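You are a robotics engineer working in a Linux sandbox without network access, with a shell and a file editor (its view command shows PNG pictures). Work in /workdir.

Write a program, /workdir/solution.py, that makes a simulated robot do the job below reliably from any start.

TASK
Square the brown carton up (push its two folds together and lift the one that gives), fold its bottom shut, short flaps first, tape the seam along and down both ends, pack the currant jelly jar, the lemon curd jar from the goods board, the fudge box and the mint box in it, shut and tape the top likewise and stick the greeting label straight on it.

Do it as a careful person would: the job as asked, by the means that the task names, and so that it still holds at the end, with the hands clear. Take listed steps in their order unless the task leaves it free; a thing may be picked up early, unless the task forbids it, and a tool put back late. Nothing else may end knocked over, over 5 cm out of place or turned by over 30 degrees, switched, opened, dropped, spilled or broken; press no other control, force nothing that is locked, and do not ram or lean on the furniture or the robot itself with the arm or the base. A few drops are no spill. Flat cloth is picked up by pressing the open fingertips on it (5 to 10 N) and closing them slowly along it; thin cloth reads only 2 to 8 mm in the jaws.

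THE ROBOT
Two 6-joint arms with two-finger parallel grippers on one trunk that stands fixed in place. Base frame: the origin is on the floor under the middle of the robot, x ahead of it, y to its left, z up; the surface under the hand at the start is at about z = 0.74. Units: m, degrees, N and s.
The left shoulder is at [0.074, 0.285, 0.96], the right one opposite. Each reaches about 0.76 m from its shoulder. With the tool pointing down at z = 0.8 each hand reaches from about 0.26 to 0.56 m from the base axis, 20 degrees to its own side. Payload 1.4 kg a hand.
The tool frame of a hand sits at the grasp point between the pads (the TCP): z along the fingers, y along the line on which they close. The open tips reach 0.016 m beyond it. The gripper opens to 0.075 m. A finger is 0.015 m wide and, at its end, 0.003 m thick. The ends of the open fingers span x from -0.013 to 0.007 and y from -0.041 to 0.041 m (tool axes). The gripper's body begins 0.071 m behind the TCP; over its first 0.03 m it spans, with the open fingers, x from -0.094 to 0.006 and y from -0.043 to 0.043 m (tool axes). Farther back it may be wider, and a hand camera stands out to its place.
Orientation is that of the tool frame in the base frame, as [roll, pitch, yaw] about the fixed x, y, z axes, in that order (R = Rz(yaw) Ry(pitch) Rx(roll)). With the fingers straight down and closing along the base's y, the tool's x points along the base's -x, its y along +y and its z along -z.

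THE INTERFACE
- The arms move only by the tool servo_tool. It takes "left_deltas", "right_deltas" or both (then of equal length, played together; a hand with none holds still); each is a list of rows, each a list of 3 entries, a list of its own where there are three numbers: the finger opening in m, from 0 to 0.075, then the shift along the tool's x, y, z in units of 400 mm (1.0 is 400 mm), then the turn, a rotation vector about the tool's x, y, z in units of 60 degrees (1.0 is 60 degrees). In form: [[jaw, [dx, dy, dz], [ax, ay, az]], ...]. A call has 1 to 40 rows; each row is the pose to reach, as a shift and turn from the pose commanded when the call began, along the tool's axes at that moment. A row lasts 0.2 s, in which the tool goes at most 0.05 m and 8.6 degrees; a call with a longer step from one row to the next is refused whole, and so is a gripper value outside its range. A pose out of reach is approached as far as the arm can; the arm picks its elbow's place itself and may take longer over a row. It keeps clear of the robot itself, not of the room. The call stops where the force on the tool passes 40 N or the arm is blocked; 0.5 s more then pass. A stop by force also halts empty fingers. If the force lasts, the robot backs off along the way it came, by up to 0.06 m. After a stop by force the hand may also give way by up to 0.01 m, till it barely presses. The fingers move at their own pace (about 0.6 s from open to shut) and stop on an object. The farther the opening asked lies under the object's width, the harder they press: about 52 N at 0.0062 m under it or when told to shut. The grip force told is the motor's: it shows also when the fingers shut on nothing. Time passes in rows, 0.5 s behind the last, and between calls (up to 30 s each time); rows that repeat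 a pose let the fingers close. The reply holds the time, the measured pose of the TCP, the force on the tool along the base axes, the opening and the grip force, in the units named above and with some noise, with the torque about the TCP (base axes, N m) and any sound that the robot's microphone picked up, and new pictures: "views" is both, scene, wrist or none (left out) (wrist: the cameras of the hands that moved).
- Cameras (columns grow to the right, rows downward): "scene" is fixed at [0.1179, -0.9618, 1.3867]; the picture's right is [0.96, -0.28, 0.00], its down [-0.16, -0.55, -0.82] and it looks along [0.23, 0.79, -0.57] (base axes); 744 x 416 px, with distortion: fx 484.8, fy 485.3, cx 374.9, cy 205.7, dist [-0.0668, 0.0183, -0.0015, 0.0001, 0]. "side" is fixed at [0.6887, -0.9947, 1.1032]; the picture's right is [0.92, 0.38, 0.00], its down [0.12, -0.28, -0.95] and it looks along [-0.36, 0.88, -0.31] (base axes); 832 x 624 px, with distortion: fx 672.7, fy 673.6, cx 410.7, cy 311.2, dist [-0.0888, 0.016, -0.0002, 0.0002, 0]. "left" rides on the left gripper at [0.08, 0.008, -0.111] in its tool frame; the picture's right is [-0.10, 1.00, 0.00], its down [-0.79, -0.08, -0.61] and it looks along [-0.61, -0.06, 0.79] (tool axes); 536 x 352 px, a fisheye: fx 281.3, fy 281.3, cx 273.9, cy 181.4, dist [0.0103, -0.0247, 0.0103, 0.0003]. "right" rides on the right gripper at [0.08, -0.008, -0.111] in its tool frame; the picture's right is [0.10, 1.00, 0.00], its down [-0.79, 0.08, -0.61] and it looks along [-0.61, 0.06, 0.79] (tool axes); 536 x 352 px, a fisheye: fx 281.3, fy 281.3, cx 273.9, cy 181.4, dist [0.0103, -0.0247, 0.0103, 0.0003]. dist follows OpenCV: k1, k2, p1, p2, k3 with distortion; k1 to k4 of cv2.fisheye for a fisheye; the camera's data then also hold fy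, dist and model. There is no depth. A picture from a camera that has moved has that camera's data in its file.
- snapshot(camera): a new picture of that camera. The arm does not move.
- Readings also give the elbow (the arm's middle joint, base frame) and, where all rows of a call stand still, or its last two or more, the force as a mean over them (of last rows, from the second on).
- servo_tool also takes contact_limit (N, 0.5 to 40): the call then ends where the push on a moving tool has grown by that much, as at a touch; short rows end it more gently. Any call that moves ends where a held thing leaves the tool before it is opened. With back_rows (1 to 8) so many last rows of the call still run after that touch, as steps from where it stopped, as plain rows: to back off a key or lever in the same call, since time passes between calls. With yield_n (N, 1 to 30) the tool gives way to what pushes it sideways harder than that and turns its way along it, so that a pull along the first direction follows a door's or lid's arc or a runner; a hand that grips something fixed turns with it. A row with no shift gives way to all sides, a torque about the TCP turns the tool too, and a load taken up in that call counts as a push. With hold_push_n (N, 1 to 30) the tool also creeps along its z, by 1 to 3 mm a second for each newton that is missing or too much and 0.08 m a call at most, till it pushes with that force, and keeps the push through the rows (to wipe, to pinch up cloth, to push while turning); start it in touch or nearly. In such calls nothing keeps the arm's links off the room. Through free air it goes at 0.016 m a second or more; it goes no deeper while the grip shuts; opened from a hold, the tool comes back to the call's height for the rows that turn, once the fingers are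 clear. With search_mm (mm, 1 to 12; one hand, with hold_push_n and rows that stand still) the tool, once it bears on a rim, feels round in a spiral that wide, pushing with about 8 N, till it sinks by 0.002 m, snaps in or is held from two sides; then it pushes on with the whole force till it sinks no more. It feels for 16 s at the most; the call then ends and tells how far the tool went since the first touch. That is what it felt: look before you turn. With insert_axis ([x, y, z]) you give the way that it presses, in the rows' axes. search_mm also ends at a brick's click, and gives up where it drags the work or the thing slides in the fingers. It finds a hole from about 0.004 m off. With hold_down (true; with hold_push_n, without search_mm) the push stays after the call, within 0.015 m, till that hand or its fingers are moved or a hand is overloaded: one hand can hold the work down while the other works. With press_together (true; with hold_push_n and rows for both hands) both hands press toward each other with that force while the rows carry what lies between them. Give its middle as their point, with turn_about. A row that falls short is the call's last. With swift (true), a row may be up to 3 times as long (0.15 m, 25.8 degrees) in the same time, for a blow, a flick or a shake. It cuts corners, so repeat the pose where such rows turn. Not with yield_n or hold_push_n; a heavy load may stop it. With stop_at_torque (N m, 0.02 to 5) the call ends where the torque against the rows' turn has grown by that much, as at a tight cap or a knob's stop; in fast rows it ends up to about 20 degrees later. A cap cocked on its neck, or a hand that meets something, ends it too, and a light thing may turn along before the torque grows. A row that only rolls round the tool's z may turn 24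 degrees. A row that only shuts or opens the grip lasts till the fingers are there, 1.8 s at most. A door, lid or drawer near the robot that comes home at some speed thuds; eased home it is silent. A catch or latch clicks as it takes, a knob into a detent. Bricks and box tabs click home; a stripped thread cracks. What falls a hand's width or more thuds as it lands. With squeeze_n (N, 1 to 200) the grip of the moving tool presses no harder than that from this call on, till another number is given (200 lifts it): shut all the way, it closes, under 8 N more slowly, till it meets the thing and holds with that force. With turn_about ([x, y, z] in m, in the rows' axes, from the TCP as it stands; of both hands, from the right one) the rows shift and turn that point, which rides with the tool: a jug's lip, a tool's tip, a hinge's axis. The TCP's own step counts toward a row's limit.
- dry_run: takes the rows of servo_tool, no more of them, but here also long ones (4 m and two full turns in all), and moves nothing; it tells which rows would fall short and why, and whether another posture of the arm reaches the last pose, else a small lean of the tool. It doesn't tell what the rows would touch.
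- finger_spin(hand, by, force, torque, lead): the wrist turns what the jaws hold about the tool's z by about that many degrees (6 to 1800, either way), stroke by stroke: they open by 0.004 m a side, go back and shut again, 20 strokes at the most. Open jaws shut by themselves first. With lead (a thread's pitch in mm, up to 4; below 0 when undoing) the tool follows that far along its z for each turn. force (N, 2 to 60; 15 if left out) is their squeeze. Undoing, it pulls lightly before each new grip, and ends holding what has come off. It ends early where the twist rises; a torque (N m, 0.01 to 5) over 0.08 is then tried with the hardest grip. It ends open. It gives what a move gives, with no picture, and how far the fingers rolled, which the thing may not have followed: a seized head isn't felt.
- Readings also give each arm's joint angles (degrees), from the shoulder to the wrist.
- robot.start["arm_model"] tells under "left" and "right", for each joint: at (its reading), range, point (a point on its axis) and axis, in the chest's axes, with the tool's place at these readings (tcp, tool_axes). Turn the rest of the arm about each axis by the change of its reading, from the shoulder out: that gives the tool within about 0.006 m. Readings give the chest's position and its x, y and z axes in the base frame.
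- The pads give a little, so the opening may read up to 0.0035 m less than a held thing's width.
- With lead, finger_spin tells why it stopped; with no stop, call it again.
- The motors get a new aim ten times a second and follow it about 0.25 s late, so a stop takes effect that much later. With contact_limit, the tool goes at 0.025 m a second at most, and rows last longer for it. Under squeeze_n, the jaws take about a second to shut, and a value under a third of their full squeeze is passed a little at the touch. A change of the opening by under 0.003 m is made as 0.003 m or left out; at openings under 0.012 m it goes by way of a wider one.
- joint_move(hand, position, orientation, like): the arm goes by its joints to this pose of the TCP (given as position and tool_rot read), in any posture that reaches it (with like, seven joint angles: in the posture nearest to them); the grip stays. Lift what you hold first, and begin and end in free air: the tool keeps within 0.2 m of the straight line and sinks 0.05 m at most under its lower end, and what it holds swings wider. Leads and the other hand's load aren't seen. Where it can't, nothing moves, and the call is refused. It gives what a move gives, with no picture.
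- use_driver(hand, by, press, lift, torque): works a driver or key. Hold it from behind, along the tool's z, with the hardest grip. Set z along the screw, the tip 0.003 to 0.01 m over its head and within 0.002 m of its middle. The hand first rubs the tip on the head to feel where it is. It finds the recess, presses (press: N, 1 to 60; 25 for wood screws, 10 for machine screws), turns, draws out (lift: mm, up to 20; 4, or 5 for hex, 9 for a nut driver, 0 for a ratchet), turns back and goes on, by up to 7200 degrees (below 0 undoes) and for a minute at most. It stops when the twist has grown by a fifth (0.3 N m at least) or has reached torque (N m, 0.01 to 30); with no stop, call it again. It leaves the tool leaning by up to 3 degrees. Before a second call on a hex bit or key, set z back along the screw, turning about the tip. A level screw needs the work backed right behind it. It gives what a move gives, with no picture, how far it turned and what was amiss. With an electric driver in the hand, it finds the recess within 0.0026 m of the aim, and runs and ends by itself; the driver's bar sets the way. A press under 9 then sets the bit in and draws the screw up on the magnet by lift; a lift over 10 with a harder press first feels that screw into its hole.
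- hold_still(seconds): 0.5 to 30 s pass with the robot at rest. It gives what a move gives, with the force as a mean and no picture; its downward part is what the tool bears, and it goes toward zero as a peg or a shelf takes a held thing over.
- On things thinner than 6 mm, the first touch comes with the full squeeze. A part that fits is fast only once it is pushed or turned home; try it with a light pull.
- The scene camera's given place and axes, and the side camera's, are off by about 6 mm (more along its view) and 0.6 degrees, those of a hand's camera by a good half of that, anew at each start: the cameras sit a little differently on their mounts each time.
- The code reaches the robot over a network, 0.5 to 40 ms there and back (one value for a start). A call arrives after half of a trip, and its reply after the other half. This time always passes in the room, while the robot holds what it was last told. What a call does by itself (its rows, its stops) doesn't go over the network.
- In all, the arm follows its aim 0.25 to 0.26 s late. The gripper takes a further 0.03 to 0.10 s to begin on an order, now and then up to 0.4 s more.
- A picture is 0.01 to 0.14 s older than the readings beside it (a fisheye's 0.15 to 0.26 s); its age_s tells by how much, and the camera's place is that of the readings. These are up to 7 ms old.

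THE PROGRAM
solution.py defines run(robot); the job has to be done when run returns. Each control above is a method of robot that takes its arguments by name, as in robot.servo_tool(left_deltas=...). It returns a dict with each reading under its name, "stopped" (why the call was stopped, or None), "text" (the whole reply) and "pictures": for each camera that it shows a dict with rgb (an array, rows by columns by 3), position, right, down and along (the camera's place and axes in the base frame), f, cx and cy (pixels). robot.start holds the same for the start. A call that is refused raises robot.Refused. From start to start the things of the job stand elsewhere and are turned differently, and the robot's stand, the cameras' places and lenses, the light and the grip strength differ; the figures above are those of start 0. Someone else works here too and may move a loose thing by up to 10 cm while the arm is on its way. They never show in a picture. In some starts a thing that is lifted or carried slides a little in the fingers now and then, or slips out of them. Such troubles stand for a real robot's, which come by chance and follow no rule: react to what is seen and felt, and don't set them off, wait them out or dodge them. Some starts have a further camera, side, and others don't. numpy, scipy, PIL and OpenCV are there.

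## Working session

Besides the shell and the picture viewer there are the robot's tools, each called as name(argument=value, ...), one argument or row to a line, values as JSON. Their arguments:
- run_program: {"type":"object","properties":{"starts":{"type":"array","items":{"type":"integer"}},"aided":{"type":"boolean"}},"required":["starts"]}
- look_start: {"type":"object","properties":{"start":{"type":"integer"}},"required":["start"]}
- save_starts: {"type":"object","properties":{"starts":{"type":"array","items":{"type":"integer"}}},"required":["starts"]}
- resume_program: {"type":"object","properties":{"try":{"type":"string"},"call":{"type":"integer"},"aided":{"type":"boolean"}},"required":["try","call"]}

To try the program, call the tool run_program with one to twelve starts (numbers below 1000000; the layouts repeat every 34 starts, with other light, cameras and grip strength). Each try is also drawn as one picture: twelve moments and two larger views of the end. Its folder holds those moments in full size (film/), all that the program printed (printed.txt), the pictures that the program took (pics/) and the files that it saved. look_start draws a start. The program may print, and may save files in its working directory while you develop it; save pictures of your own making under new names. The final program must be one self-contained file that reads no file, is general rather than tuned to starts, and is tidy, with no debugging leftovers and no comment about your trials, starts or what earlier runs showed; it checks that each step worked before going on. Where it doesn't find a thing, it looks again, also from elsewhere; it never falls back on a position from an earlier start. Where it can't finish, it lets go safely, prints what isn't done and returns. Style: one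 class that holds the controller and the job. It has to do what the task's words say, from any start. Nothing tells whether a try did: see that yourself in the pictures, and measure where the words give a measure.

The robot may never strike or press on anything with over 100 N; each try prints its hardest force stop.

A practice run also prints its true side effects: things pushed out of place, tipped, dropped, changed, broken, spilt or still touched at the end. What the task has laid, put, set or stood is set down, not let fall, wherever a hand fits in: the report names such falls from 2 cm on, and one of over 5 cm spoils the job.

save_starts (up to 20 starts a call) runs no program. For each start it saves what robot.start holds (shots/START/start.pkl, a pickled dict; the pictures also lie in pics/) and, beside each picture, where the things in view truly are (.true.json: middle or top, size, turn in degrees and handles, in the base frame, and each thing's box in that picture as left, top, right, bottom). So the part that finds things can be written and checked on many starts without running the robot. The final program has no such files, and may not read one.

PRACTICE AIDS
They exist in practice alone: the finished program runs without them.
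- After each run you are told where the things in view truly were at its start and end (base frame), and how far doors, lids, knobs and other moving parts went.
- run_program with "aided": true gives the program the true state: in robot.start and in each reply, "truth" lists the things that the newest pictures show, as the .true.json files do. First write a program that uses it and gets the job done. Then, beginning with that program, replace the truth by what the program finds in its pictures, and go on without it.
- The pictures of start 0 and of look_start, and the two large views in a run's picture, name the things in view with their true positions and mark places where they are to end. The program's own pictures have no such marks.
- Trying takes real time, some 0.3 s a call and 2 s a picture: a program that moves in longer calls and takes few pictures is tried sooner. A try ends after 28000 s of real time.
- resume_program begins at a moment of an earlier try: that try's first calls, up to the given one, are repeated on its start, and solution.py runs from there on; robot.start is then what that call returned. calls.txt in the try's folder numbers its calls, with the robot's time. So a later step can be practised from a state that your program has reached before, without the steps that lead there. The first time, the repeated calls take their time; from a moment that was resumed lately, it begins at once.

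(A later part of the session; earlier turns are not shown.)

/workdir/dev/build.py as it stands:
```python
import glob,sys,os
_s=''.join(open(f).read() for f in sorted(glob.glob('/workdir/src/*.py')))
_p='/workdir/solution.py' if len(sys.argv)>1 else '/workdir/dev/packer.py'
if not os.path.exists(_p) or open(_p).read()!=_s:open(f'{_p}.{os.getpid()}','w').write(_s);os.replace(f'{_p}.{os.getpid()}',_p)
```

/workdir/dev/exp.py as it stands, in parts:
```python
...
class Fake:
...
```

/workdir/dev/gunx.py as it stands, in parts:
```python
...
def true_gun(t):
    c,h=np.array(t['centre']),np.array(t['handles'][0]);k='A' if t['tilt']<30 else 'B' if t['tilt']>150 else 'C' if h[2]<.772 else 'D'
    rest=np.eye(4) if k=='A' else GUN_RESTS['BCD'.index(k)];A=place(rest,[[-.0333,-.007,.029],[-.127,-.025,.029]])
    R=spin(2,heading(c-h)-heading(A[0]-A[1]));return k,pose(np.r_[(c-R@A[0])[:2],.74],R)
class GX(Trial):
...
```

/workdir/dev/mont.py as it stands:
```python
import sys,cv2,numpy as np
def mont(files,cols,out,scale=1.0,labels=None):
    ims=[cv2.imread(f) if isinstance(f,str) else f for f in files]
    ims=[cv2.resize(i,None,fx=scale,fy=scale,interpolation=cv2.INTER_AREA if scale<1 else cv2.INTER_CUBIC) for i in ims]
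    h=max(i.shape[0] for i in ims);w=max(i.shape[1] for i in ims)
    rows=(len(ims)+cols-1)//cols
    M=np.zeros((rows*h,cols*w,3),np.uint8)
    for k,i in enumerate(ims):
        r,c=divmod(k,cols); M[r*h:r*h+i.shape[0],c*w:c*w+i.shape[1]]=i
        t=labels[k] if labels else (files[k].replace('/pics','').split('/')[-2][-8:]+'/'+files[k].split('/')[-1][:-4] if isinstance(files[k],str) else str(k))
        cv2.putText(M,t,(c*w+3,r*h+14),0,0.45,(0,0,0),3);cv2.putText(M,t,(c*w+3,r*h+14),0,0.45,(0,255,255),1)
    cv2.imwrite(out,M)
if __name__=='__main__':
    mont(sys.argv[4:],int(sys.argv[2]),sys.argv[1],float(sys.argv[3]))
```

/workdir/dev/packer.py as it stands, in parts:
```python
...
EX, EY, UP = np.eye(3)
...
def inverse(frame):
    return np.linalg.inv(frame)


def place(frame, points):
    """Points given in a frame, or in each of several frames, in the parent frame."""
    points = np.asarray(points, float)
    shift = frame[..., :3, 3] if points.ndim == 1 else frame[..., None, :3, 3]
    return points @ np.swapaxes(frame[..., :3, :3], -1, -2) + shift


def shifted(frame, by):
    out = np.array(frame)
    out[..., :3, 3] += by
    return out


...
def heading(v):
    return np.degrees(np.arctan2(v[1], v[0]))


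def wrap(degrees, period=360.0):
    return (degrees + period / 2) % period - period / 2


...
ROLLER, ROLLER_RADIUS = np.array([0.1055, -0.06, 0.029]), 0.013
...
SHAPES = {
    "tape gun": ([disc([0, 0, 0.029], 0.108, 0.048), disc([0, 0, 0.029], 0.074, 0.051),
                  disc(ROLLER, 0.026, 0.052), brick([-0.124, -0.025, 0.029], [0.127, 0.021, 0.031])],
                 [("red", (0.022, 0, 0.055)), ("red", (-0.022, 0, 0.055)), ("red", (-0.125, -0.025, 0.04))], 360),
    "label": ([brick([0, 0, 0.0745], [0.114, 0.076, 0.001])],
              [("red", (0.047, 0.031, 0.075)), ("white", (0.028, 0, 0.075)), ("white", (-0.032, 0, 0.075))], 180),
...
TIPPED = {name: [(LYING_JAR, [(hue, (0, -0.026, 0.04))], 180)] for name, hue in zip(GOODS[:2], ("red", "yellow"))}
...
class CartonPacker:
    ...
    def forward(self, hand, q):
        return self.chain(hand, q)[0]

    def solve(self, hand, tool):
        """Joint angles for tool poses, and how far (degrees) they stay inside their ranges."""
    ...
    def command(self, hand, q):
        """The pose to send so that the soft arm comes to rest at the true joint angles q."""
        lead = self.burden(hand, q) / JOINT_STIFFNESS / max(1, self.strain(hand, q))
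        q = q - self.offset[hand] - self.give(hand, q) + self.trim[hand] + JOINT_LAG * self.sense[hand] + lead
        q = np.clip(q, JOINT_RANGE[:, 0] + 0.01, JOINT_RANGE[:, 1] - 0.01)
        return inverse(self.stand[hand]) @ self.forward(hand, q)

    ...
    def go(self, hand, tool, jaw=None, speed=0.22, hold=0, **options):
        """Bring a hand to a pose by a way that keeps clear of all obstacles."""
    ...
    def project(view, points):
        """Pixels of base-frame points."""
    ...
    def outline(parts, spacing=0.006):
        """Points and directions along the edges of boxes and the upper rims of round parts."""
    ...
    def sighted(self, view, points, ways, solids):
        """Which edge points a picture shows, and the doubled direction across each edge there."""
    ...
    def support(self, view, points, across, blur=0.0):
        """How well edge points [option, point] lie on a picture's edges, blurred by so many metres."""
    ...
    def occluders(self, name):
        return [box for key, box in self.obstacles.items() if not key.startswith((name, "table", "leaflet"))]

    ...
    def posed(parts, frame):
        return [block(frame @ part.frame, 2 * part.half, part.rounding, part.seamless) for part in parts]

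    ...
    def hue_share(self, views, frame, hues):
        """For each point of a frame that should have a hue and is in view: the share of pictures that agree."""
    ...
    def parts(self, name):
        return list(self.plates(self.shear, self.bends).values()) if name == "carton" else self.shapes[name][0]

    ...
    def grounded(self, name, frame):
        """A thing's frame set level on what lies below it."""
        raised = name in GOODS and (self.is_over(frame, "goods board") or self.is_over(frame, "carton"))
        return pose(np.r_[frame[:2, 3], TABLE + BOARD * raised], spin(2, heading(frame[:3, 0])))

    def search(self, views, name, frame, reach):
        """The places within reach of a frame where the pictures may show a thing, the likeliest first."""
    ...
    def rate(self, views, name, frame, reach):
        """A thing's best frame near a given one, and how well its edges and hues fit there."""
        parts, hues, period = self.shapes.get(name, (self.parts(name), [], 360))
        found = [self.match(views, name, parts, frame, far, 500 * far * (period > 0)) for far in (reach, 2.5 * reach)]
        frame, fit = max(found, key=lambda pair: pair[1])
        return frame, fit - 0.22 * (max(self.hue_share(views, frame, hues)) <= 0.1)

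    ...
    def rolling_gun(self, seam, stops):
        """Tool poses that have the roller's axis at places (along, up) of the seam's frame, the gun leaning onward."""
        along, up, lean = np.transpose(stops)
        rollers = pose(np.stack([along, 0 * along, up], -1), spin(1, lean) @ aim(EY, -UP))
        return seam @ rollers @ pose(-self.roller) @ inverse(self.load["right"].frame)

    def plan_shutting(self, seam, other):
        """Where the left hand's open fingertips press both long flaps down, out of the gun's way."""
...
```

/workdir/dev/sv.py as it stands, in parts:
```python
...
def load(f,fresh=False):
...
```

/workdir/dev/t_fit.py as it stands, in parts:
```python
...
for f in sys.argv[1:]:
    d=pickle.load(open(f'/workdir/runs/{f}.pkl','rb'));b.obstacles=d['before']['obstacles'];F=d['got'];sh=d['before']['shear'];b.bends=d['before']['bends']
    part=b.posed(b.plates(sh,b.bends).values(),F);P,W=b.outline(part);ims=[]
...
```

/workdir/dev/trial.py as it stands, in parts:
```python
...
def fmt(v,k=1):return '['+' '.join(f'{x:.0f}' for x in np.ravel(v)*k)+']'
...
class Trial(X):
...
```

```bash
cd /workdir && sed -n 150,260p runs/096_start92/log.txt | grep -v heard | cut -c1-200; sed -n 185,420p runs/095_start92/calls.txt | awk '{printf "%s:%s%s ",$1,int($2),substr($4,1,2)}'
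```

```text
[188] 459s reach_for:1253 r[245 -575 815] e[1 -0 2] o3/1 r1 w49.9 
[191] 463s confirm tape gun 1 fit 0.94 moved[-3 5] err[-9 2] 1
[192] 465s grasp:1618 r[253 -566 754] e[-0 0 -0] o3/1 r0 w49.9 
[193] 466s grasp:1620 r[254 -566 754] e[1 -0 -1] o4/1 r0 w21.7 
[195] 469s lift:1965 r[254 -564 893] e[1 2 -2] o22/4 r0 w21.7 
[196] 473s tack:2093 l[370 -89 1001] e[1 -0 1] o3/0 r0 w75.0 
[197] 475s tack:2095 l[370 -90 944] e[1 -1 4] o50/9 r1 w75.0 F[1 -2 10] q[0 2 2 4 -0 0] 
[198] 478s tack:2097 l[370 -92 926] e[1 -3 5] o67/12 r1 w26.0 F[1 -1 9] q[0 3 3 6 -1 -0] 
   [199] stopped in row 31 (right hand): the arm was blocked; the commanded pose is now the measured one [] [0.6, -0.2, 1.1] [-1.0, -0.6, -1.2]
[201] 487s tack:2102 r[491 -180 1130] e[1 0 4] o35/7 r1 w21.7 STOP None
[201] 487s TROUBLE taping its bottom RuntimeError('the right arm was stopped on its way') ['<lambda>:2462', 'tape:2159', 'tack:2102', 'hover:2041', 'go:663']
[201] 487s real 813 cpu 94 CK trouble201
[202] 488s let_go:2481 r[491 -180 1130] e[1 0 5] o35/7 r1 w21.7 
[203] 490s let_go:2482 r[451 -221 1200] e[2 1 -1] o38/8 r0 w21.7 
[204] 491s leave:1628 l[378 -103 942] e[6 -7 10] o13/3 r3 w46.2 
[205] 493s leave:1629 l[338 -65 999] e[-0 0 -3] o8/1 r1 w46.2 
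[206] 499s put_down:1972 r[253 -565 895] e[-0 0 1] o12/3 r0 w21.7 
[207] 501s put_down:1973 r[254 -566 785] e[1 -0 0] o11/3 r0 w21.7 
[208] 503s put_down:1975 r[253 -565 757] e[-0 1 1] o11/3 r0 w21.7 
[209] 504s put_down:1977 r[252 -566 754] e[-1 -0 -0] o7/2 r0 w21.7 F[-1 -0 2] q[0 1 0 0 1 0] 
[210] 506s leave:1628 r[252 -566 753] e[-1 -0 -1] o4/1 r0 w46.8 
[211] 507s leave:1629 r[241 -569 812] e[-1 3 -1] o7/1 r0 w46.8 
[212] 510s rest:696 l[362 446 967] e[1 2 1] o4/0 r0 w46.2 
[213] 514s rest:696 r[353 -498 954] e[-1 1 -1] o6/1 r0 w46.8 
[214] 517s lookout:1230 r[343 -220 1032] e[-0 2 1] o1/1 r0 w0.0 
[216] 521s lookout:1230 l[376 -47 1031] e[-2 -0 -0] o2/1 r0 w0.0 
[217] 521s recover(2) [429 -144 867] 138 err [-9 0 1] [0 -0 0] shear 1/0 fit 0.71 bl90/87 br90/87 bf53/52 bb52/52
[218] 526s rest:696 l[361 445 967] e[0 1 1] o2/1 r0 w0.0 
[219] 531s reach_for:1253 r[241 -570 813] e[-1 2 0] o4/1 r0 w49.9 
[221] 533s confirm tape gun 1 fit 0.96 moved[-3 0] err[-8 1] 1
[222] 534s grasp:1618 r[250 -565 755] e[-0 0 0] o5/1 r0 w49.9 
[223] 536s grasp:1620 r[251 -566 754] e[0 -0 -0] o5/1 r0 w21.7 
[225] 539s lift:1965 r[253 -565 893] e[2 1 -1] o20/4 r1 w21.7 
[226] 543s tack:2093 l[365 -87 998] e[-0 -1 -2] o3/0 r0 w75.0 
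[228] 547s tack:2095 l[363 -85 940] e[-2 1 0] o45/8 r0 w75.0 F[-0 1 7] q[-0 2 2 4 -0 0] 
[229] 549s tack:2097 l[365 -87 924] e[-1 -1 2] o64/11 r0 w26.0 F[-0 1 9] q[0 3 2 6 -1 -0] 
   [230] stopped in row 30 (right hand): the arm was blocked; the commanded pose is now the measured one [] [-0.3, -0.4, 1.3] [0.0, -0.9, -1.5]
[232] 558s tack:2102 r[485 -179 1133] e[1 0 3] o36/8 r1 w21.7 STOP None
[232] 558s TROUBLE taping its bottom RuntimeError('the right arm was stopped on its way') ['<lambda>:2462', 'tape:2159', 'tack:2102', 'hover:2041', 'go:663']
[232] 558s real 938 cpu 98 CK trouble232
[233] 559s let_go:2481 r[485 -179 1133] e[1 0 3] o36/8 r1 w21.7 
[234] 561s let_go:2482 r[445 -221 1204] e[2 -1 -1] o39/9 r0 w21.7 
[235] 562s leave:1628 l[375 -100 944] e[6 -7 11] o14/3 r3 w46.2 
[236] 564s leave:1629 l[336 -63 1000] e[0 -1 -2] o7/1 r0 w46.2 
[237] 570s put_down:1972 r[251 -564 896] e[0 2 2] o10/3 r0 w21.7 
[238] 572s put_down:1973 r[251 -564 785] e[0 2 1] o11/3 r0 w21.7 
[239] 574s put_down:1975 r[251 -565 757] e[0 1 1] o10/3 r0 w21.7 
[240] 575s put_down:1977 r[250 -565 754] e[-1 1 -0] o7/1 r0 w21.7 F[0 2 2] q[-0 1 -0 0 1 0] 
[241] 576s leave:1628 r[248 -563 752] e[-2 2 -3] o1/0 r0 w46.8 
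[242] 578s leave:1629 r[239 -571 812] e[-0 1 -1] o6/1 r1 w46.8 
[243] 581s rest:696 l[361 445 966] e[0 1 -1] o5/1 r0 w46.2 
[244] 585s rest:696 r[353 -498 952] e[-1 2 -3] o8/1 r0 w46.8 
[245] 588s lookout:1230 r[339 -220 1031] e[-1 -0 -0] o3/1 r0 w0.0 
[247] 592s lookout:1230 l[372 -45 1032] e[-2 -0 1] o3/1 r0 w0.0 
[248] 592s recover(2) [428 -143 867] 138 err [-8 -0 1] [0 -0 0] shear 1/0 fit 0.73 bl90/87 br90/87 bf54/53 bb54/53
[249] 596s rest:696 l[360 443 965] e[-0 -0 -1] o3/0 r0 w0.0 
[250] 602s reach_for:1253 r[239 -572 814] e[-1 0 1] o6/1 r0 w49.9 
[251] 602s confirm tape gun 1 fit 0.96 moved[-3 2] err[-9 0] 1
[252] 603s grasp:1618 r[247 -564 755] e[-1 1 1] o6/1 r0 w49.9 
[253] 605s grasp:1620 r[247 -566 755] e[-0 -1 1] o6/1 r0 w21.7 
[255] 608s lift:1965 r[248 -564 894] e[0 1 -1] o20/4 r1 w21.7 
[256] 611s tack:2093 l[362 -88 1000] e[-1 -2 0] o3/0 r0 w75.0 
[258] 616s tack:2095 l[360 -85 939] e[-3 1 -0] o44/8 r0 w75.0 F[2 -2 6] q[-0 2 2 4 -0 0] 
[259] 618s tack:2097 l[363 -88 924] e[-0 -2 2] o64/12 r1 w26.4 F[-0 1 10] q[0 3 2 6 -0 0] 
[260] 625s tack:2102 r[490 -179 1145] e[1 1 0] o42/9 r0 w21.7 
[261] 625s gauge n322 hub [-0 1 0] turn -0.0 roller [0 1 0] truth centre[-2 9 -8] handle[-129 -15 22]
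[262] 626s tack:2102 r[492 -198 955] e[2 1 1] o42/9 r0 w21.7 
[263] 628s tape_along:2066 r[490 -199 932] e[-0 0 -1] o44/9 r0 w21.7 
[264] 629s tape_along:2066 l[363 -88 924] e[-0 -2 2] o64/12 r1 w26.4 F[-1 0 9] q[-0 3 2 7 -1 0] r[489 -198 931] e[-1 2 -1] o8/2 r0 w21.7 F[1 -1 0] q[0 -1 -0 -0 0 -1] rip 
[265] 631s tape_along:2068 l[365 -88 924] e[1 -3 2] o61/11 r1 w26.4 F[-0 0 8] q[0 3 2 6 -0 0] r[490 -197 932] e[-0 3 -0] o25/6 r1 w21.7 F[1 -1 2] q[0 0 1 4 -0 1] rip 
[266] 635s tape_along:2071 r[430 -147 933] e[0 -1 0] o28/6 r0 w21.7 F[3 -1 4] q[0 0 1 4 -0 1] rip rip 
[267] 637s tape_along:2072 l[364 -89 924] e[1 -4 2] o65/12 r1 w26.4 F[-0 1 8] q[0 3 2 7 -0 0] r[428 -146 931] e[-2 -0 -1] o44/9 r1 w21.7 
[268] 639s tack:2104 r[505 -210 1024] e[3 1 1] o39/8 r1 w21.7 snap 
[269] 640s tack:2105 l[363 -86 926] e[-1 -1 -6] o9/0 r0 w26.4 
[270] 641s tack:2106 l[362 -87 976] e[-2 -1 -4] o9/1 r0 w26.4 
[270] 641s FAILED taping its bottom Cap() ['attempt:2517', '<lambda>:2462', 'tape:2160', 'lay_tape:2117', 'hover:2041', 'go:662', 'sweep:651', 'play:80']
[270] 641s real 1107 cpu 103 CK failed
185:433se 186:436se 187:437se 188:438se 189:439se 190:455ho 191:456se 192:458se 193:459se 194:462se 195:462sn 196:467se 197:467sn 198:474se 199:479se 200:480se 201:482se 202:485se 203:486se 204:490se 205:490sn 206:493se 207:493sn 208:500se 209:504se 210:506se 211:506sn 212:508se 213:509se 214:511se 215:512se 216:513se 217:515se 218:516se 219:517se 220:519se 221:525se 222:525sn 223:526se 224:528se 225:528sn 226:531se 227:535se 228:537se 229:539se 230:541se 231:543se 232:544se 233:545se 234:547se 235:548se 236:549se 237:551se 238:553se 239:554se 240:555se 241:557se 242:560se 243:564se 244:566se 245:566sn 246:570se 247:570sn 248:575se 249:580se 250:582se 251:584se 252:584sn 253:586se 254:587se 255:587sn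 256:590se 257:594se 258:596se 259:598se 260:605se 261:605sn 262:607se 263:608jo 264:608jo 265:610se 266:611se 267:613se 268:615se 269:621se 270:623se 271:625se 272:626se 273:627se 274:628se 275:632se 276:636se 277:638se 278:638sn 279:642se 280:642sn 281:647se 282:652se 283:652sn 284:654se 285:655se 286:655sn 287:658se 288:662se 289:664se 290:666se 291:674se 292:675jo 293:675jo 294:677se 295:678se 296:680se 297:681se 298:688se 299:690se 300:692se 301:693se 302:694se 303:695se 304:699se 305:703se 306:705se 307:705sn 308:709se 309:709sn 310:715se 311:720se 312:720sn 313:721se 314:723se 315:723sn 316:726se 317:730se 318:732se 319:734se 320:735se 321:736se 322:738se 323:739se 324:740se 325:742se 326:744se 327:745se 328:746se 329:748se 330:751se 331:755se 332:757se 333:757sn 334:761se 335:761sn 336:768se 337:770se 338:772se 339:773se 340:775se 341:778se 342:779se 343:784se 344:784sn 345:786se 346:786sn 347:791se 348:795se 349:797se 350:797sn 351:799se 352:801se 353:801sn 354:803se 355:807se 356:809se 357:811se 358:813se 359:815se 360:817se 361:817se 362:819se 363:821se 364:822se 365:824se 366:825se 367:826se 368:828se 369:829se 370:832se 371:836se 372:839se 373:839sn 374:842se 375:842sn 376:848se 377:852se 378:854se 379:856se 380:856sn 381:858se 382:860se 383:860sn 384:862se 385:863jo 386:864jo 387:865se 388:866se 389:867se 390:868se 391:869se 392:873se 393:875se 394:875sn 395:879se 396:879sn 397:884se 398:887se 399:887sn 400:891se 401:891sn 402:893se 403:901se 404:903se 405:903sn 406:904se 407:906se 408:906sn 409:909se 410:913se 411:915se 412:917se 413:919se 414:926se 415:926sn 416:927se 417:928se 418:930se 419:932se 420:936se 
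```

```bash
cd /workdir && cat > tmp/g.py <<'EOF'
import sys;sys.path.insert(0,'/workdir/dev')
from trial import *
from exp import Fake
b=Trial(Fake(3),'096_start92/trouble201')
seam=b.seam('bottom');r=ROLLER_RADIUS
hold=b.plan_shutting(seam,b.solve('right',b.rolling_gun(seam,[(-.003,r,15)]))[0][0]).tool
b.goal['left']=b.solve('left',hold)[0]
T=b.at['tape gun']@inverse(b.load['right'].frame);b.goal['right']=b.solve('right',shifted(T,.14*UP))[0]
def play(paths,**k):
    last=b.forward('right',b.goal['right'])
    for i,q in enumerate(paths['right']):
        F=b.forward('right',q);C=b.stand['right']@b.command('right',q);C0=b.forward('right',q-b.offset['right'])
        print(i+1,fmt(F[:3,3],1e3),'v',fmt((F-last)[:3,3]/.2,1e3),'lead',fmt((C-C0)[:3,3],1e3),fmt(np.degrees(q)));last=F
    return True
b.play=play
b.go('right',b.rolling_gun(seam,[(-.084,r+.022,15)])[0])
print(np.degrees(b.offset['right']),np.degrees(b.offset['left']))
EOF
OMP_NUM_THREADS=1 python3 tmp/g.py; grep -n "run:2[0-9]" runs/089_start37/log.txt | cut -c1-140 | head -30
```

```text
1 [267 -564 918] v [82 17 45] lead [12 3 17] [-68 11 108 59 77 79]
2 [283 -559 927] v [80 22 45] lead [12 4 18] [-65 11 107 58 76 75]
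3 [298 -554 936] v [78 27 46] lead [12 4 18] [-63 10 106 57 74 71]
4 [313 -548 946] v [75 32 47] lead [11 5 19] [-60 9 105 56 73 67]
5 [328 -540 955] v [73 36 48] lead [11 6 19] [-58 8 104 55 72 63]
6 [342 -532 965] v [70 41 48] lead [10 6 20] [-55 8 103 54 71 59]
7 [355 -523 975] v [67 45 49] lead [10 6 20] [-53 7 103 53 70 55]
8 [368 -514 985] v [64 48 50] lead [9 7 20] [-50 6 102 52 68 51]
9 [380 -503 995] v [61 52 50] lead [9 7 21] [-48 5 101 51 67 47]
10 [392 -492 1005] v [58 55 51] lead [8 7 21] [-46 5 100 50 66 43]
11 [403 -480 1015] v [55 58 52] lead [7 7 22] [-43 4 99 49 65 39]
12 [413 -468 1026] v [52 61 53] lead [7 7 22] [-41 3 99 48 64 35]
13 [423 -455 1036] v [49 64 54] lead [6 7 23] [-38 2 98 46 62 31]
14 [432 -442 1047] v [45 67 55] lead [6 7 23] [-36 2 97 45 61 27]
15 [441 -428 1059] v [42 70 56] lead [6 6 24] [-33 1 96 44 60 23]
16 [448 -414 1070] v [38 72 57] lead [5 6 25] [-31 0 95 43 59 19]
17 [455 -399 1082] v [34 75 59] lead [5 6 26] [-28 -1 94 42 57 15]
18 [461 -383 1094] v [30 77 60] lead [4 5 27] [-26 -1 94 41 56 11]
19 [466 -367 1106] v [26 79 62] lead [4 5 29] [-24 -2 93 40 55 7]
20 [471 -351 1119] v [22 82 64] lead [4 5 30] [-21 -3 92 39 54 3]
21 [474 -334 1132] v [17 84 66] lead [3 4 32] [-19 -4 91 38 53 -1]
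22 [476 -317 1146] v [12 85 68] lead [3 4 33] [-16 -4 90 37 51 -5]
23 [478 -300 1160] v [6 87 70] lead [2 3 35] [-14 -5 89 36 50 -9]
24 [478 -282 1174] v [0 88 72] lead [1 3 37] [-11 -6 89 35 49 -13]
25 [476 -264 1189] v [-6 89 74] lead [-0 3 39] [-9 -7 88 34 48 -17]
26 [474 -246 1204] v [-13 90 76] lead [-1 2 42] [-6 -7 87 33 46 -21]
27 [470 -228 1220] v [-20 90 78] lead [-3 2 44] [-4 -8 86 32 45 -25]
28 [468 -212 1228] v [-11 83 40] lead [-4 1 46] [-1 -9 87 29 44 -28]
29 [480 -202 1188] v [63 48 -197] lead [-2 1 48] [0 -9 97 19 46 -27]
30 [486 -192 1147] v [27 50 -205] lead [0 1 50] [2 -10 107 9 48 -27]
[ 0.2062 -0.3102 -0.4341  6.3246 -0.2777  3.7757] [ 0.0925  0.2469  0.0805 -0.3735 -0.2761 -1.0233]
5:[16] 23s run:26 l[399 -143 784] e[-1 2 -6] o11/1 r1 w0.0 
9:[42] 53s run:26 l[398 -141 782] e[-2 4 -8] o11/1 r1 w0.0 
```

```bash
cd /workdir && ls runs/095_start92/pics | grep png | tr '\n' ' ' | cut -c300-1200; cat src/74_fold.py
```

```text
8_right.png 050_left.png 061_right.png 064_left.png 075_left.png 076_right.png 090_left.png 092_right.png 1020_right.png 1024_right.png 1037_right.png 103_left.png 104_right.png 126_left.png 129_right.png 143_right.png 145_left.png 165_right.png 167_left.png 185_right.png 187_left.png 208_left.png 210_right.png 228_left.png 230_right.png 239_left.png 241_right.png 246_right.png 257_right.png 260_right.png 282_right.png 284_left.png 289_right.png 292_right.png 299_right.png 317_right.png 319_left.png 322_right.png 325_right.png 348_right.png 350_left.png 353_right.png 356_right.png 375_right.png 377_left.png 387_left.png 389_right.png 393_right.png 396_right.png 417_right.png 419_left.png 425_right.png 428_right.png 439_right.png 441_left.png 444_right.png 446_right.png 451_right.png 454_right.png 461_right.png 472_right.png 493_right.png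 507_right.png 547_right.png 549_left.png 554_right.

    # ------------------------------------------------------------------ folding the flaps

    def other_plates(self, end, side):
        """The carton's parts but for one flap, and the goods in it, as they stand."""
        return [box for name, box in self.obstacles.items()
                if name.startswith(("carton",) + self.packed) and name != f"carton {end} {side}"]

    @staticmethod
    def rolling(choice, angle):
        """Tool poses, in the upright flap's frame: they bend it gripped, then press it on with the outer fingertip."""
        along, first_slant, roll, last_slant, last_bend = choice
        t, opened = np.clip((angle - GRIPPED) / 30, 0, 1), angle > GRIPPED
        axes = (spin(0, min(angle, GRIPPED) * (1 - t) + last_bend * t) @ spin(1, first_slant * (1 - t) + last_slant * t)
                @ DOWN @ spin(2, roll))
        reach = np.interp(angle, [GRIPPED, 125], [0.056, 0.052])
        spot = np.multiply.outer(along, EX) + spin(0, angle) @ [0, 0.002 * opened, reach]
        return pose(spot, axes) @ pose(np.multiply.outer(opened * (roll / 90 - 1), 0.015 * EY) - TIP * UP)

    def plan_crease(self, end, side, last):
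        """Which hand is to crease a short flap, and how."""
        upright = self.at["carton"] @ self.flap(end, side, 0, self.shear)
        choice = options(np.linspace(-0.06, 0.06, 9), np.arange(-60, 61, 10), [0, 180],
                         np.arange(-40, 41, 10), [-20, -5, 10, 25])
        choice = choice[:, np.abs(choice[1] - choice[3]) <= 30]
        first = self.bends[end, side]
        tools = [upright @ self.rolling(choice, max(a, first)) for a in (0, 28, GRIPPED, GRIPPED + 1, 70, 85, last)]
        tools = np.stack([backed(tools[0], 0.035)] + tools + [shifted(tools[-2], 0.025 * UP)], 1)
        plans = []
        for hand in HANDS:
            margin = self.solve(hand, tools)[1].min(1)
            able = np.flatnonzero(margin >= min(margin.max() - 3, 3))
            fit = self.fitting(tools[able], self.other_plates(end, side), 0.03, 4).min(1)
            cost = 0.00002 * np.abs(choice[1] - choice[3])[able] + 0.02 * np.abs(choice[0, able])
            best, worth = self.choose(hand, tools[able], cost, np.minimum(fit, 0.012), jaw=0.03,
                                      ignore=("carton",) + self.packed, other=False)
            plans.append(SimpleNamespace(hand=hand, choice=choice[:, able[best]], upright=upright, worth=worth))
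        return max(plans, key=lambda plan: plan.worth)

    def crease(self, end, side, last):
        """Bend a short flap in past flat and hold it there, so that it stays low when it springs back."""
        plan, first = self.plan_crease(end, side, last), self.bends[end, side]
        hand = plan.hand

        def way(*angles):
            return {hand: [plan.upright @ self.rolling(plan.choice, angle) for angle in angles]}

        tool = way(first)[hand][0]
        self.make_way(hand, np.array(way(first, 55, last)[hand]))
        if first > GRIPPED:
            self.go(hand, shifted(tool, 0.03 * UP), 0.03)
        elif self.take_flap(hand, tool, end, side, 0.03):
            self.bearing[hand] = place(inverse(tool), plan.upright[:3, 3])
            self.lean(**{hand: -7 * UP})
            self.line(**way(*np.linspace(first, GRIPPED, 5)[1:]), speed=0.05, turn_speed=25)
        else:
            return
        first = max(first, GRIPPED)
        self.jaw[hand], self.bearing[hand] = 0.03, np.array([0, 0.015 * (1 - plan.choice[2] / 90), TIP])
        self.line(**way(first + 2), speed=0.03, hold=2, push={hand: -6 * UP - plan.upright[:3, 1]})
        for angle in np.linspace(first, last, 6)[1:]:
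            push = -6 * UP - (last - angle) / (last - first) * plan.upright[:3, 1]
            if not self.line(**way(angle), speed=0.04, turn_speed=25, push={hand: push}) or self.miss(hand)[2] > 0.012:
                break
        self.robot.hold_still(seconds=SETTING_TIME)
        back = way(*np.clip(angle - 15, first + 2, [last, 85]))[hand]
        self.line(**{hand: back + [shifted(back[1], 0.025 * UP)]}, speed=0.06, push={hand: [0 * UP] * 3})
        self.bearing[hand] = TIP * UP
        self.bends[end, side], self.shear = 0.6 * angle, np.clip(self.shear, -4, 4)

    def seam(self, end):
        """A frame on the middle of the shut upper end: x along the seam to the left, z up."""
        frame = self.at["carton"]
        return pose(frame[:3, 3] + SHUT * UP, spin(2, heading(frame[:3, 0])))

    def plan_long(self, end, side, other):
        """How the left hand is to grip a long flap so that it can bend it nearly flat."""
        frame, first = self.at["carton"], self.bends[end, side]
        grips, (along, reach, _, _) = self.flap_grips(side, [0.04, 0.047, 0.055], np.arange(-100, 101, 5))
        flaps = [frame @ self.flap(end, side, max(angle, first), self.shear) for angle in (0, 25, 50, 64, 78)]
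        tools, others = np.array(flaps) @ grips[:, None], self.other_plates(end, side)
        own, opposite = (self.obstacles[f"carton {end} {long}"] for long in (side, OPPOSITE[side]))
        fit = np.min([self.fitting(tools[:, 0], others + [own], 0.035),
                      2 * self.fitting(tools[:, 1:3], others, 0.004).min(1) + 0.004,
                      2 * self.fitting(tools, [opposite], 0.004).min(1) - 0.008,
                      self.fitting(tools[:, -1], [block(frame, [0.217, 0.157, 0.1])], 0.004) + 0.01], 0)
        tools = np.concatenate([backed(tools[:, :1], 0.04), tools], 1)
        best, worth = self.choose("left", tools, 0.05 * (0.055 - reach), np.minimum(fit, 0.012), jaw=0.004,
                                  ignore=("carton",) + self.packed, other=other)
        return SimpleNamespace(grip=grips[best], worth=worth)

    def plan_holding(self, end):
        """Where the right hand's open fingertips hold both short flaps down, clear of the far long flap."""
        seam = self.seam(end)
        rims = [FLAP * np.sin(np.radians(min(self.bends[end, side], 90))) for side in ("left", "right")]
        across, pitch, turn = options([0.01, 0.02, 0.03], np.arange(5, 31, 5), [-12, 0, 12])
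        spots = np.c_[0 * across + (rims[0] - rims[1]) / 2, across, 0 * across - 0.011]
        tools = seam @ tip_at(spots, attitude(turn - 90, pitch))
        tools = np.stack([shifted(tools, 0.05 * UP), tools], 1)
        walls = [box for name, box in self.obstacles.items() if name.endswith(("front", "back"))]
        cost = 0.1 * np.abs(across - 0.02) + 0.0001 * (np.abs(pitch - 20) + 2 * np.abs(turn))
        fit = np.minimum(self.fitting(tools, walls, OPEN).min(1), 0.008)
        best, worth = self.choose("right", tools, cost, fit, jaw=OPEN, ignore=("carton",) + self.packed, other=False)
        return SimpleNamespace(tool=tools[best, 1], worth=worth)

    def fold_long(self, end, side, holding):
        """Bend a long flap over the short ones and hold it there; the right hand may keep those down at first."""
        frame, first = self.at["carton"], self.bends[end, side]
        if holding:
            hold = self.plan_holding(end).tool
            self.make_way("right", hold)
            self.go("right", shifted(hold, 0.05 * UP), OPEN)
            self.settle("right")
            centred = shifted(hold, (self.seam(end) - hold)[:3, 3] @ frame[:3, 0] * frame[:3, 0])
            self.line(right=centred, speed=0.04, push={"right": -2.5 * UP})
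        else:
            self.rest("right")
        grip = self.plan_long(end, side, True).grip

        def way(*angles):
            return [frame @ self.flap(end, side, angle, self.shear) @ grip for angle in angles]

        taken = self.take_flap("left", way(first)[0], end, side, 0.03)
        if taken:
            self.bearing["left"] = place(inverse(grip), np.clip(grip[0, 3], -0.06, 0.06) * EX)
            self.lean(left=-4 * UP)
            self.line(left=way(*np.linspace(first, max(first, 45), 6)[1:]), speed=0.05, turn_speed=25)
        if holding:
            self.line(right=shifted(backed(self.aimed("right"), 0.1), 0.01 * UP), push={"right": 0 * UP})
        if taken:
            if all(self.line(left=way(angle), speed=0.05, turn_speed=25) and np.linalg.norm(self.miss("left")) < 0.014
                   for angle in (56, 67, 78)):
                self.robot.hold_still(seconds=SETTING_TIME)
            self.line(left=way(56, 47), speed=0.05, push={"left": 0 * UP})
            self.bends.update({(end, side): 44.0, (end, "left"): 84.0, (end, "right"): 84.0})
            self.note("carton", frame)
            self.leave("left", 0.025, self.off_flap("left", way(47)[0], end, side))

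    def fold(self, end):
        """Fold one end's flaps in, the short ones first, each till it stays far enough down."""
        far, near = ("front", "back") if end == "bottom" else ("back", "front")
        over_jars = 105 if end == "top" else 122
        for side, last in (("left", over_jars), ("right", 122), (far, 78), (near, 78)):
            for attempt in range(5):
                if self.bends[end, side] > 0.6 * last - (13 if last == 78 else 9):
                    break
                if attempt == 4:
                    raise RuntimeError(f"a {end} flap does not stay down")
                self.bring(end, 0.04, 14)
                if last == 78:
                    self.fold_long(end, side, side == far)
                else:
                    self.crease(end, side, last)
                self.inspect(self.at["carton"], 8 if last > 78 else 0, [(end, side)])
```

```bash
cd /workdir && P=runs/095_start92/pics; python3 dev/mont.py tmp/o.png 4 0.68 $P/143_right.png $P/165_right.png $P/185_right.png $P/187_left.png $P/208_left.png $P/210_right.png $P/228_left.png $P/230_right.png $P/239_left.png $P/241_right.png $P/257_right.png $P/260_right.png  $P/282_right.png $P/284_left.png $P/375_right.png $P/377_left.png; sed -n 95,185p runs/095_start92/calls.txt | awk '{printf "%s:%s%s ",$1,int($2),substr($4,1,2)}'
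```

```text
95:188se 96:189se 97:191se 98:193se 99:208ho 100:210se 101:211se 102:213se 103:214se 104:218se 105:218sn 106:221se 107:221sn 108:232se 109:240se 110:242se 111:243se 112:245se 113:246se 114:255se 115:257se 116:258se 117:259se 118:262se 119:262sn 120:268se 121:268sn 122:275se 123:277se 124:279se 125:281se 126:282se 127:283se 128:286se 129:288se 130:289se 131:291se 132:292se 133:293se 134:294se 135:310ho 136:311se 137:314se 138:314sn 139:319se 140:319sn 141:326se 142:327se 143:329se 144:330se 145:332se 146:335se 147:336se 148:338se 149:340se 150:341se 151:342se 152:343se 153:358ho 154:360se 155:362se 156:362sn 157:365se 158:365sn 159:368se 160:370se 161:372se 162:378se 163:380se 164:381se 165:383se 166:384se 167:386se 168:388se 169:389se 170:390se 171:392se 172:407ho 173:409se 174:410se 175:412se 176:415se 177:415sn 178:417se 179:417sn 180:422se 181:427se 182:429se 183:430se 184:432se 185:433se 
```

View /workdir/tmp/o.png

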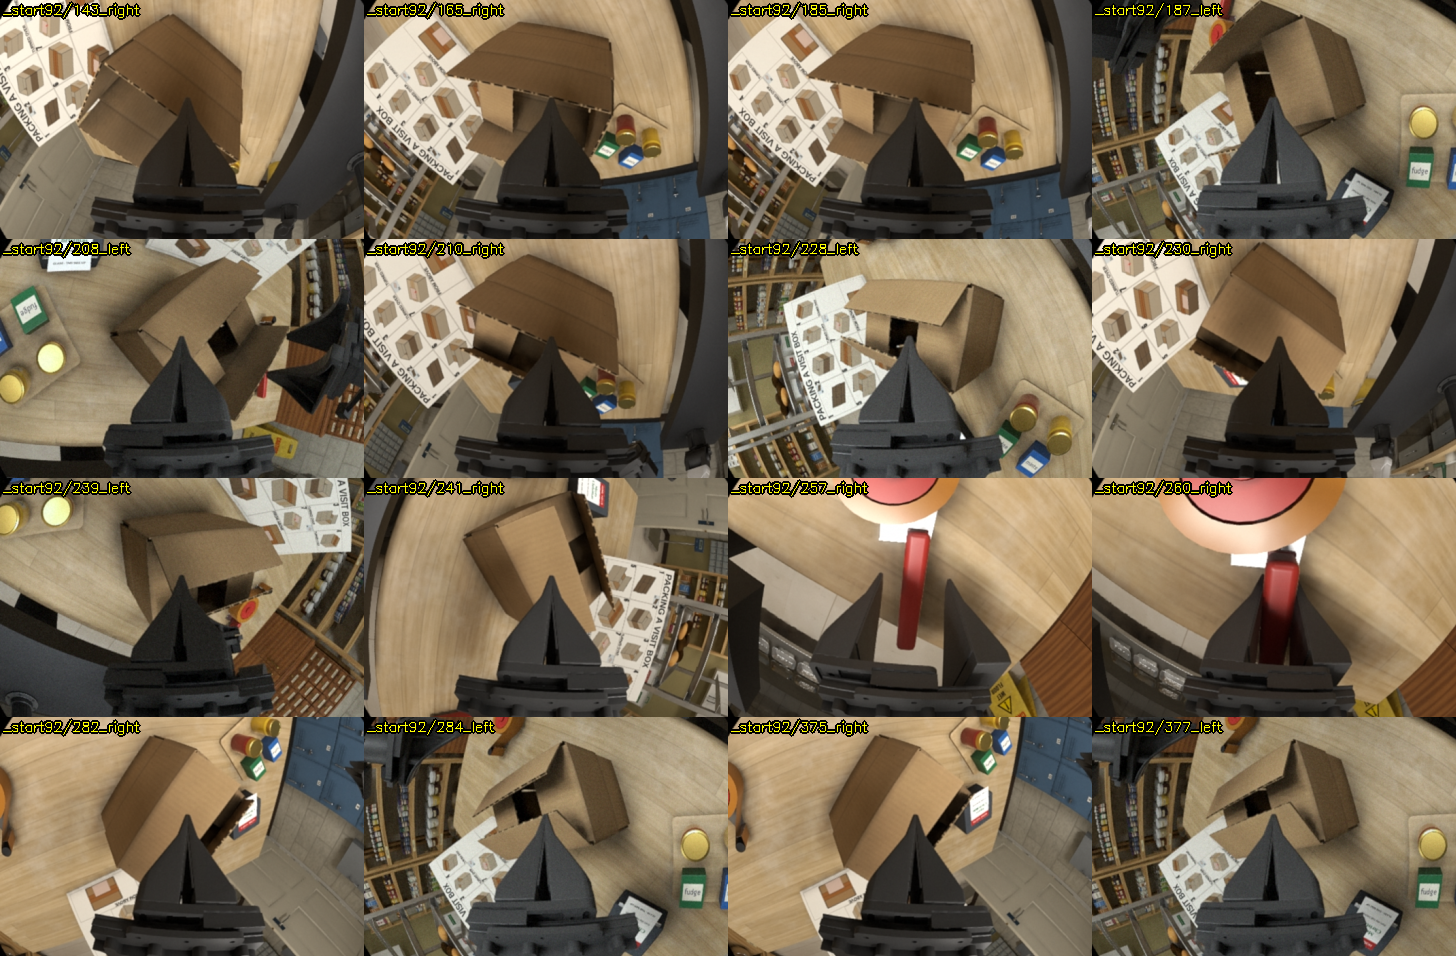

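```bash
cd /workdir && cat > dev/t_gun.py <<'EOF'
import sys;sys.path.insert(0,'/workdir/dev')
from gunx import *
from exp import Fake
b=GX(Fake(3));rows=[]
for f in sys.argv[1:]:
    d=pickle.load(open(f'/workdir/runs/{f}.pkl','rb'));b.obstacles=d['obstacles'];b.at=d['at'];b.wood=d['wood'];k,T=true_gun(d['t']);V=d['V']
    print(f,k,fmt(T[:2,3],1e3),round(heading(T[:3,0])),'last',fmt(d['last'][:2,3],1e3),d['t']['centre'],d['t']['handles'])
    for n in range(2,min(len(V),5)+1) if len(V)>1 else [1]:
        o=[]
        for kk,sh in zip('ABCD',[SHAPES[G]]+TIPPED[G]):
            b.shapes[G]=sh;t=time.time();P=b.search(V[:n],G,d['last'],.18+.03*(n-1));t=time.time()-t
            rank=[i for i,p in enumerate(P) if np.abs(p-T)[:2,3].max()<.04 and abs(wrap(heading(p[:3,0])-heading(T[:3,0])))<20]
            fits=[b.rate(V[:n],G,b.grounded(G,p),.008)[1] for p in P[:3]]
            o.append(f"{kk} n{len(P)} rank{rank[:1]} {fmt(fits,100)} {t:.1f}s")
            if kk==k:o.append(f'TRUE {b.rate(V[:n],G,T,.008)[1]:.2f} hue{fmt(b.hue_share(V[:n],T,sh[1]),100)}')
        print(' ',n,*o,sep=' | ',flush=True)
    b.shapes[G]=SHAPES[G] if k=='A' else TIPPED[G]['BCD'.index(k)];F=b.rate(V,G,T,.008)[0]
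    part=b.posed(b.parts(G),F);P,W=b.outline(part,.004);ims=[]
    for v in V[:4]:
        im=cv2.resize(v.rgb,None,fx=2,fy=2);seen,ac=b.sighted(v,P,W,part+b.occluders(G))
        s=b.support(v,P[None,seen],ac,.0002)[0] if seen.any() else []
        c=b.project(v,place(F,[[-.04,0,.04]]))[0]*2
        for (x,y),q in zip(b.project(v,P)[seen]*2+.5,s):cv2.circle(im,(int(x),int(y)),1,(0,255,0) if q>.3 else (0,0,255),-1)
        x,y=np.clip(c-200,0,[im.shape[1]-400,im.shape[0]-400]).astype(int);ims.append(im[y:y+400,x:x+400])
    rows.append(np.hstack(ims+[0*ims[0]]*(4-len(ims))))
cv2.imwrite('/workdir/tmp/o.png',np.vstack(rows)[...,::-1])
EOF
OMP_NUM_THREADS=1 python3 dev/t_gun.py 096_start91/gun63 096_start85/gun153
```

```text
096_start91/gun63 D [472 -536] 55 last [526 -527] [0.453, -0.564, 0.789] [[0.4, -0.641, 0.772]]
  | 2 | A n0 rank[] [] 1.3s | B n0 rank[] [] 1.3s | C n6 rank[] [39 24 36] 1.3s | D n5 rank[] [44 23 50] 1.3s | TRUE 0.68 hue[0]
  | 3 | A n0 rank[] [] 1.4s | B n0 rank[] [] 1.3s | C n2 rank[] [28 27] 1.1s | D n2 rank[] [35 26] 1.0s | TRUE 0.84 hue[0]
  | 4 | A n0 rank[] [] 1.1s | B n1 rank[] [8] 1.4s | C n3 rank[0] [-8 22 20] 1.3s | D n3 rank[2] [-9 20 -1] 1.2s | TRUE 0.81 hue[0]
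  | 5 | A n0 rank[] [] 1.7s | B n0 rank[] [] 1.8s | C n4 rank[1] [27 54 24] 1.6s | D n4 rank[1] [27 80 24] 1.4s | TRUE 0.79 hue[75 75]
096_start85/gun153 D [482 -104] 66 last [409 -337] [0.468, -0.135, 0.792] [[0.43, -0.221, 0.78]]
  | 2 | A n0 rank[] [] 0.9s | B n0 rank[] [] 0.9s | C n1 rank[] [-12] 1.0s | D n1 rank[] [5] 1.0s | TRUE -0.20 hue[0]
  | 3 | A n0 rank[] [] 1.0s | B n0 rank[] [] 1.1s | C n2 rank[1] [-15 29] 1.4s | D n2 rank[0] [18 -15] 1.1s | TRUE 0.25 hue[50]
  | 4 | A n0 rank[] [] 1.5s | B n1 rank[] [7] 1.5s | C n7 rank[0] [17 6 9] 1.7s | D n7 rank[0] [12 5 7] 1.3s | TRUE 0.61 hue[75 80]
  | 5 | A n1 rank[] [15] 1.4s | B n1 rank[] [13] 1.4s | C n6 rank[1] [-9 61 8] 1.8s | D n6 rank[1] [-10 69 6] 1.5s | TRUE 0.69 hue[86 88]
```

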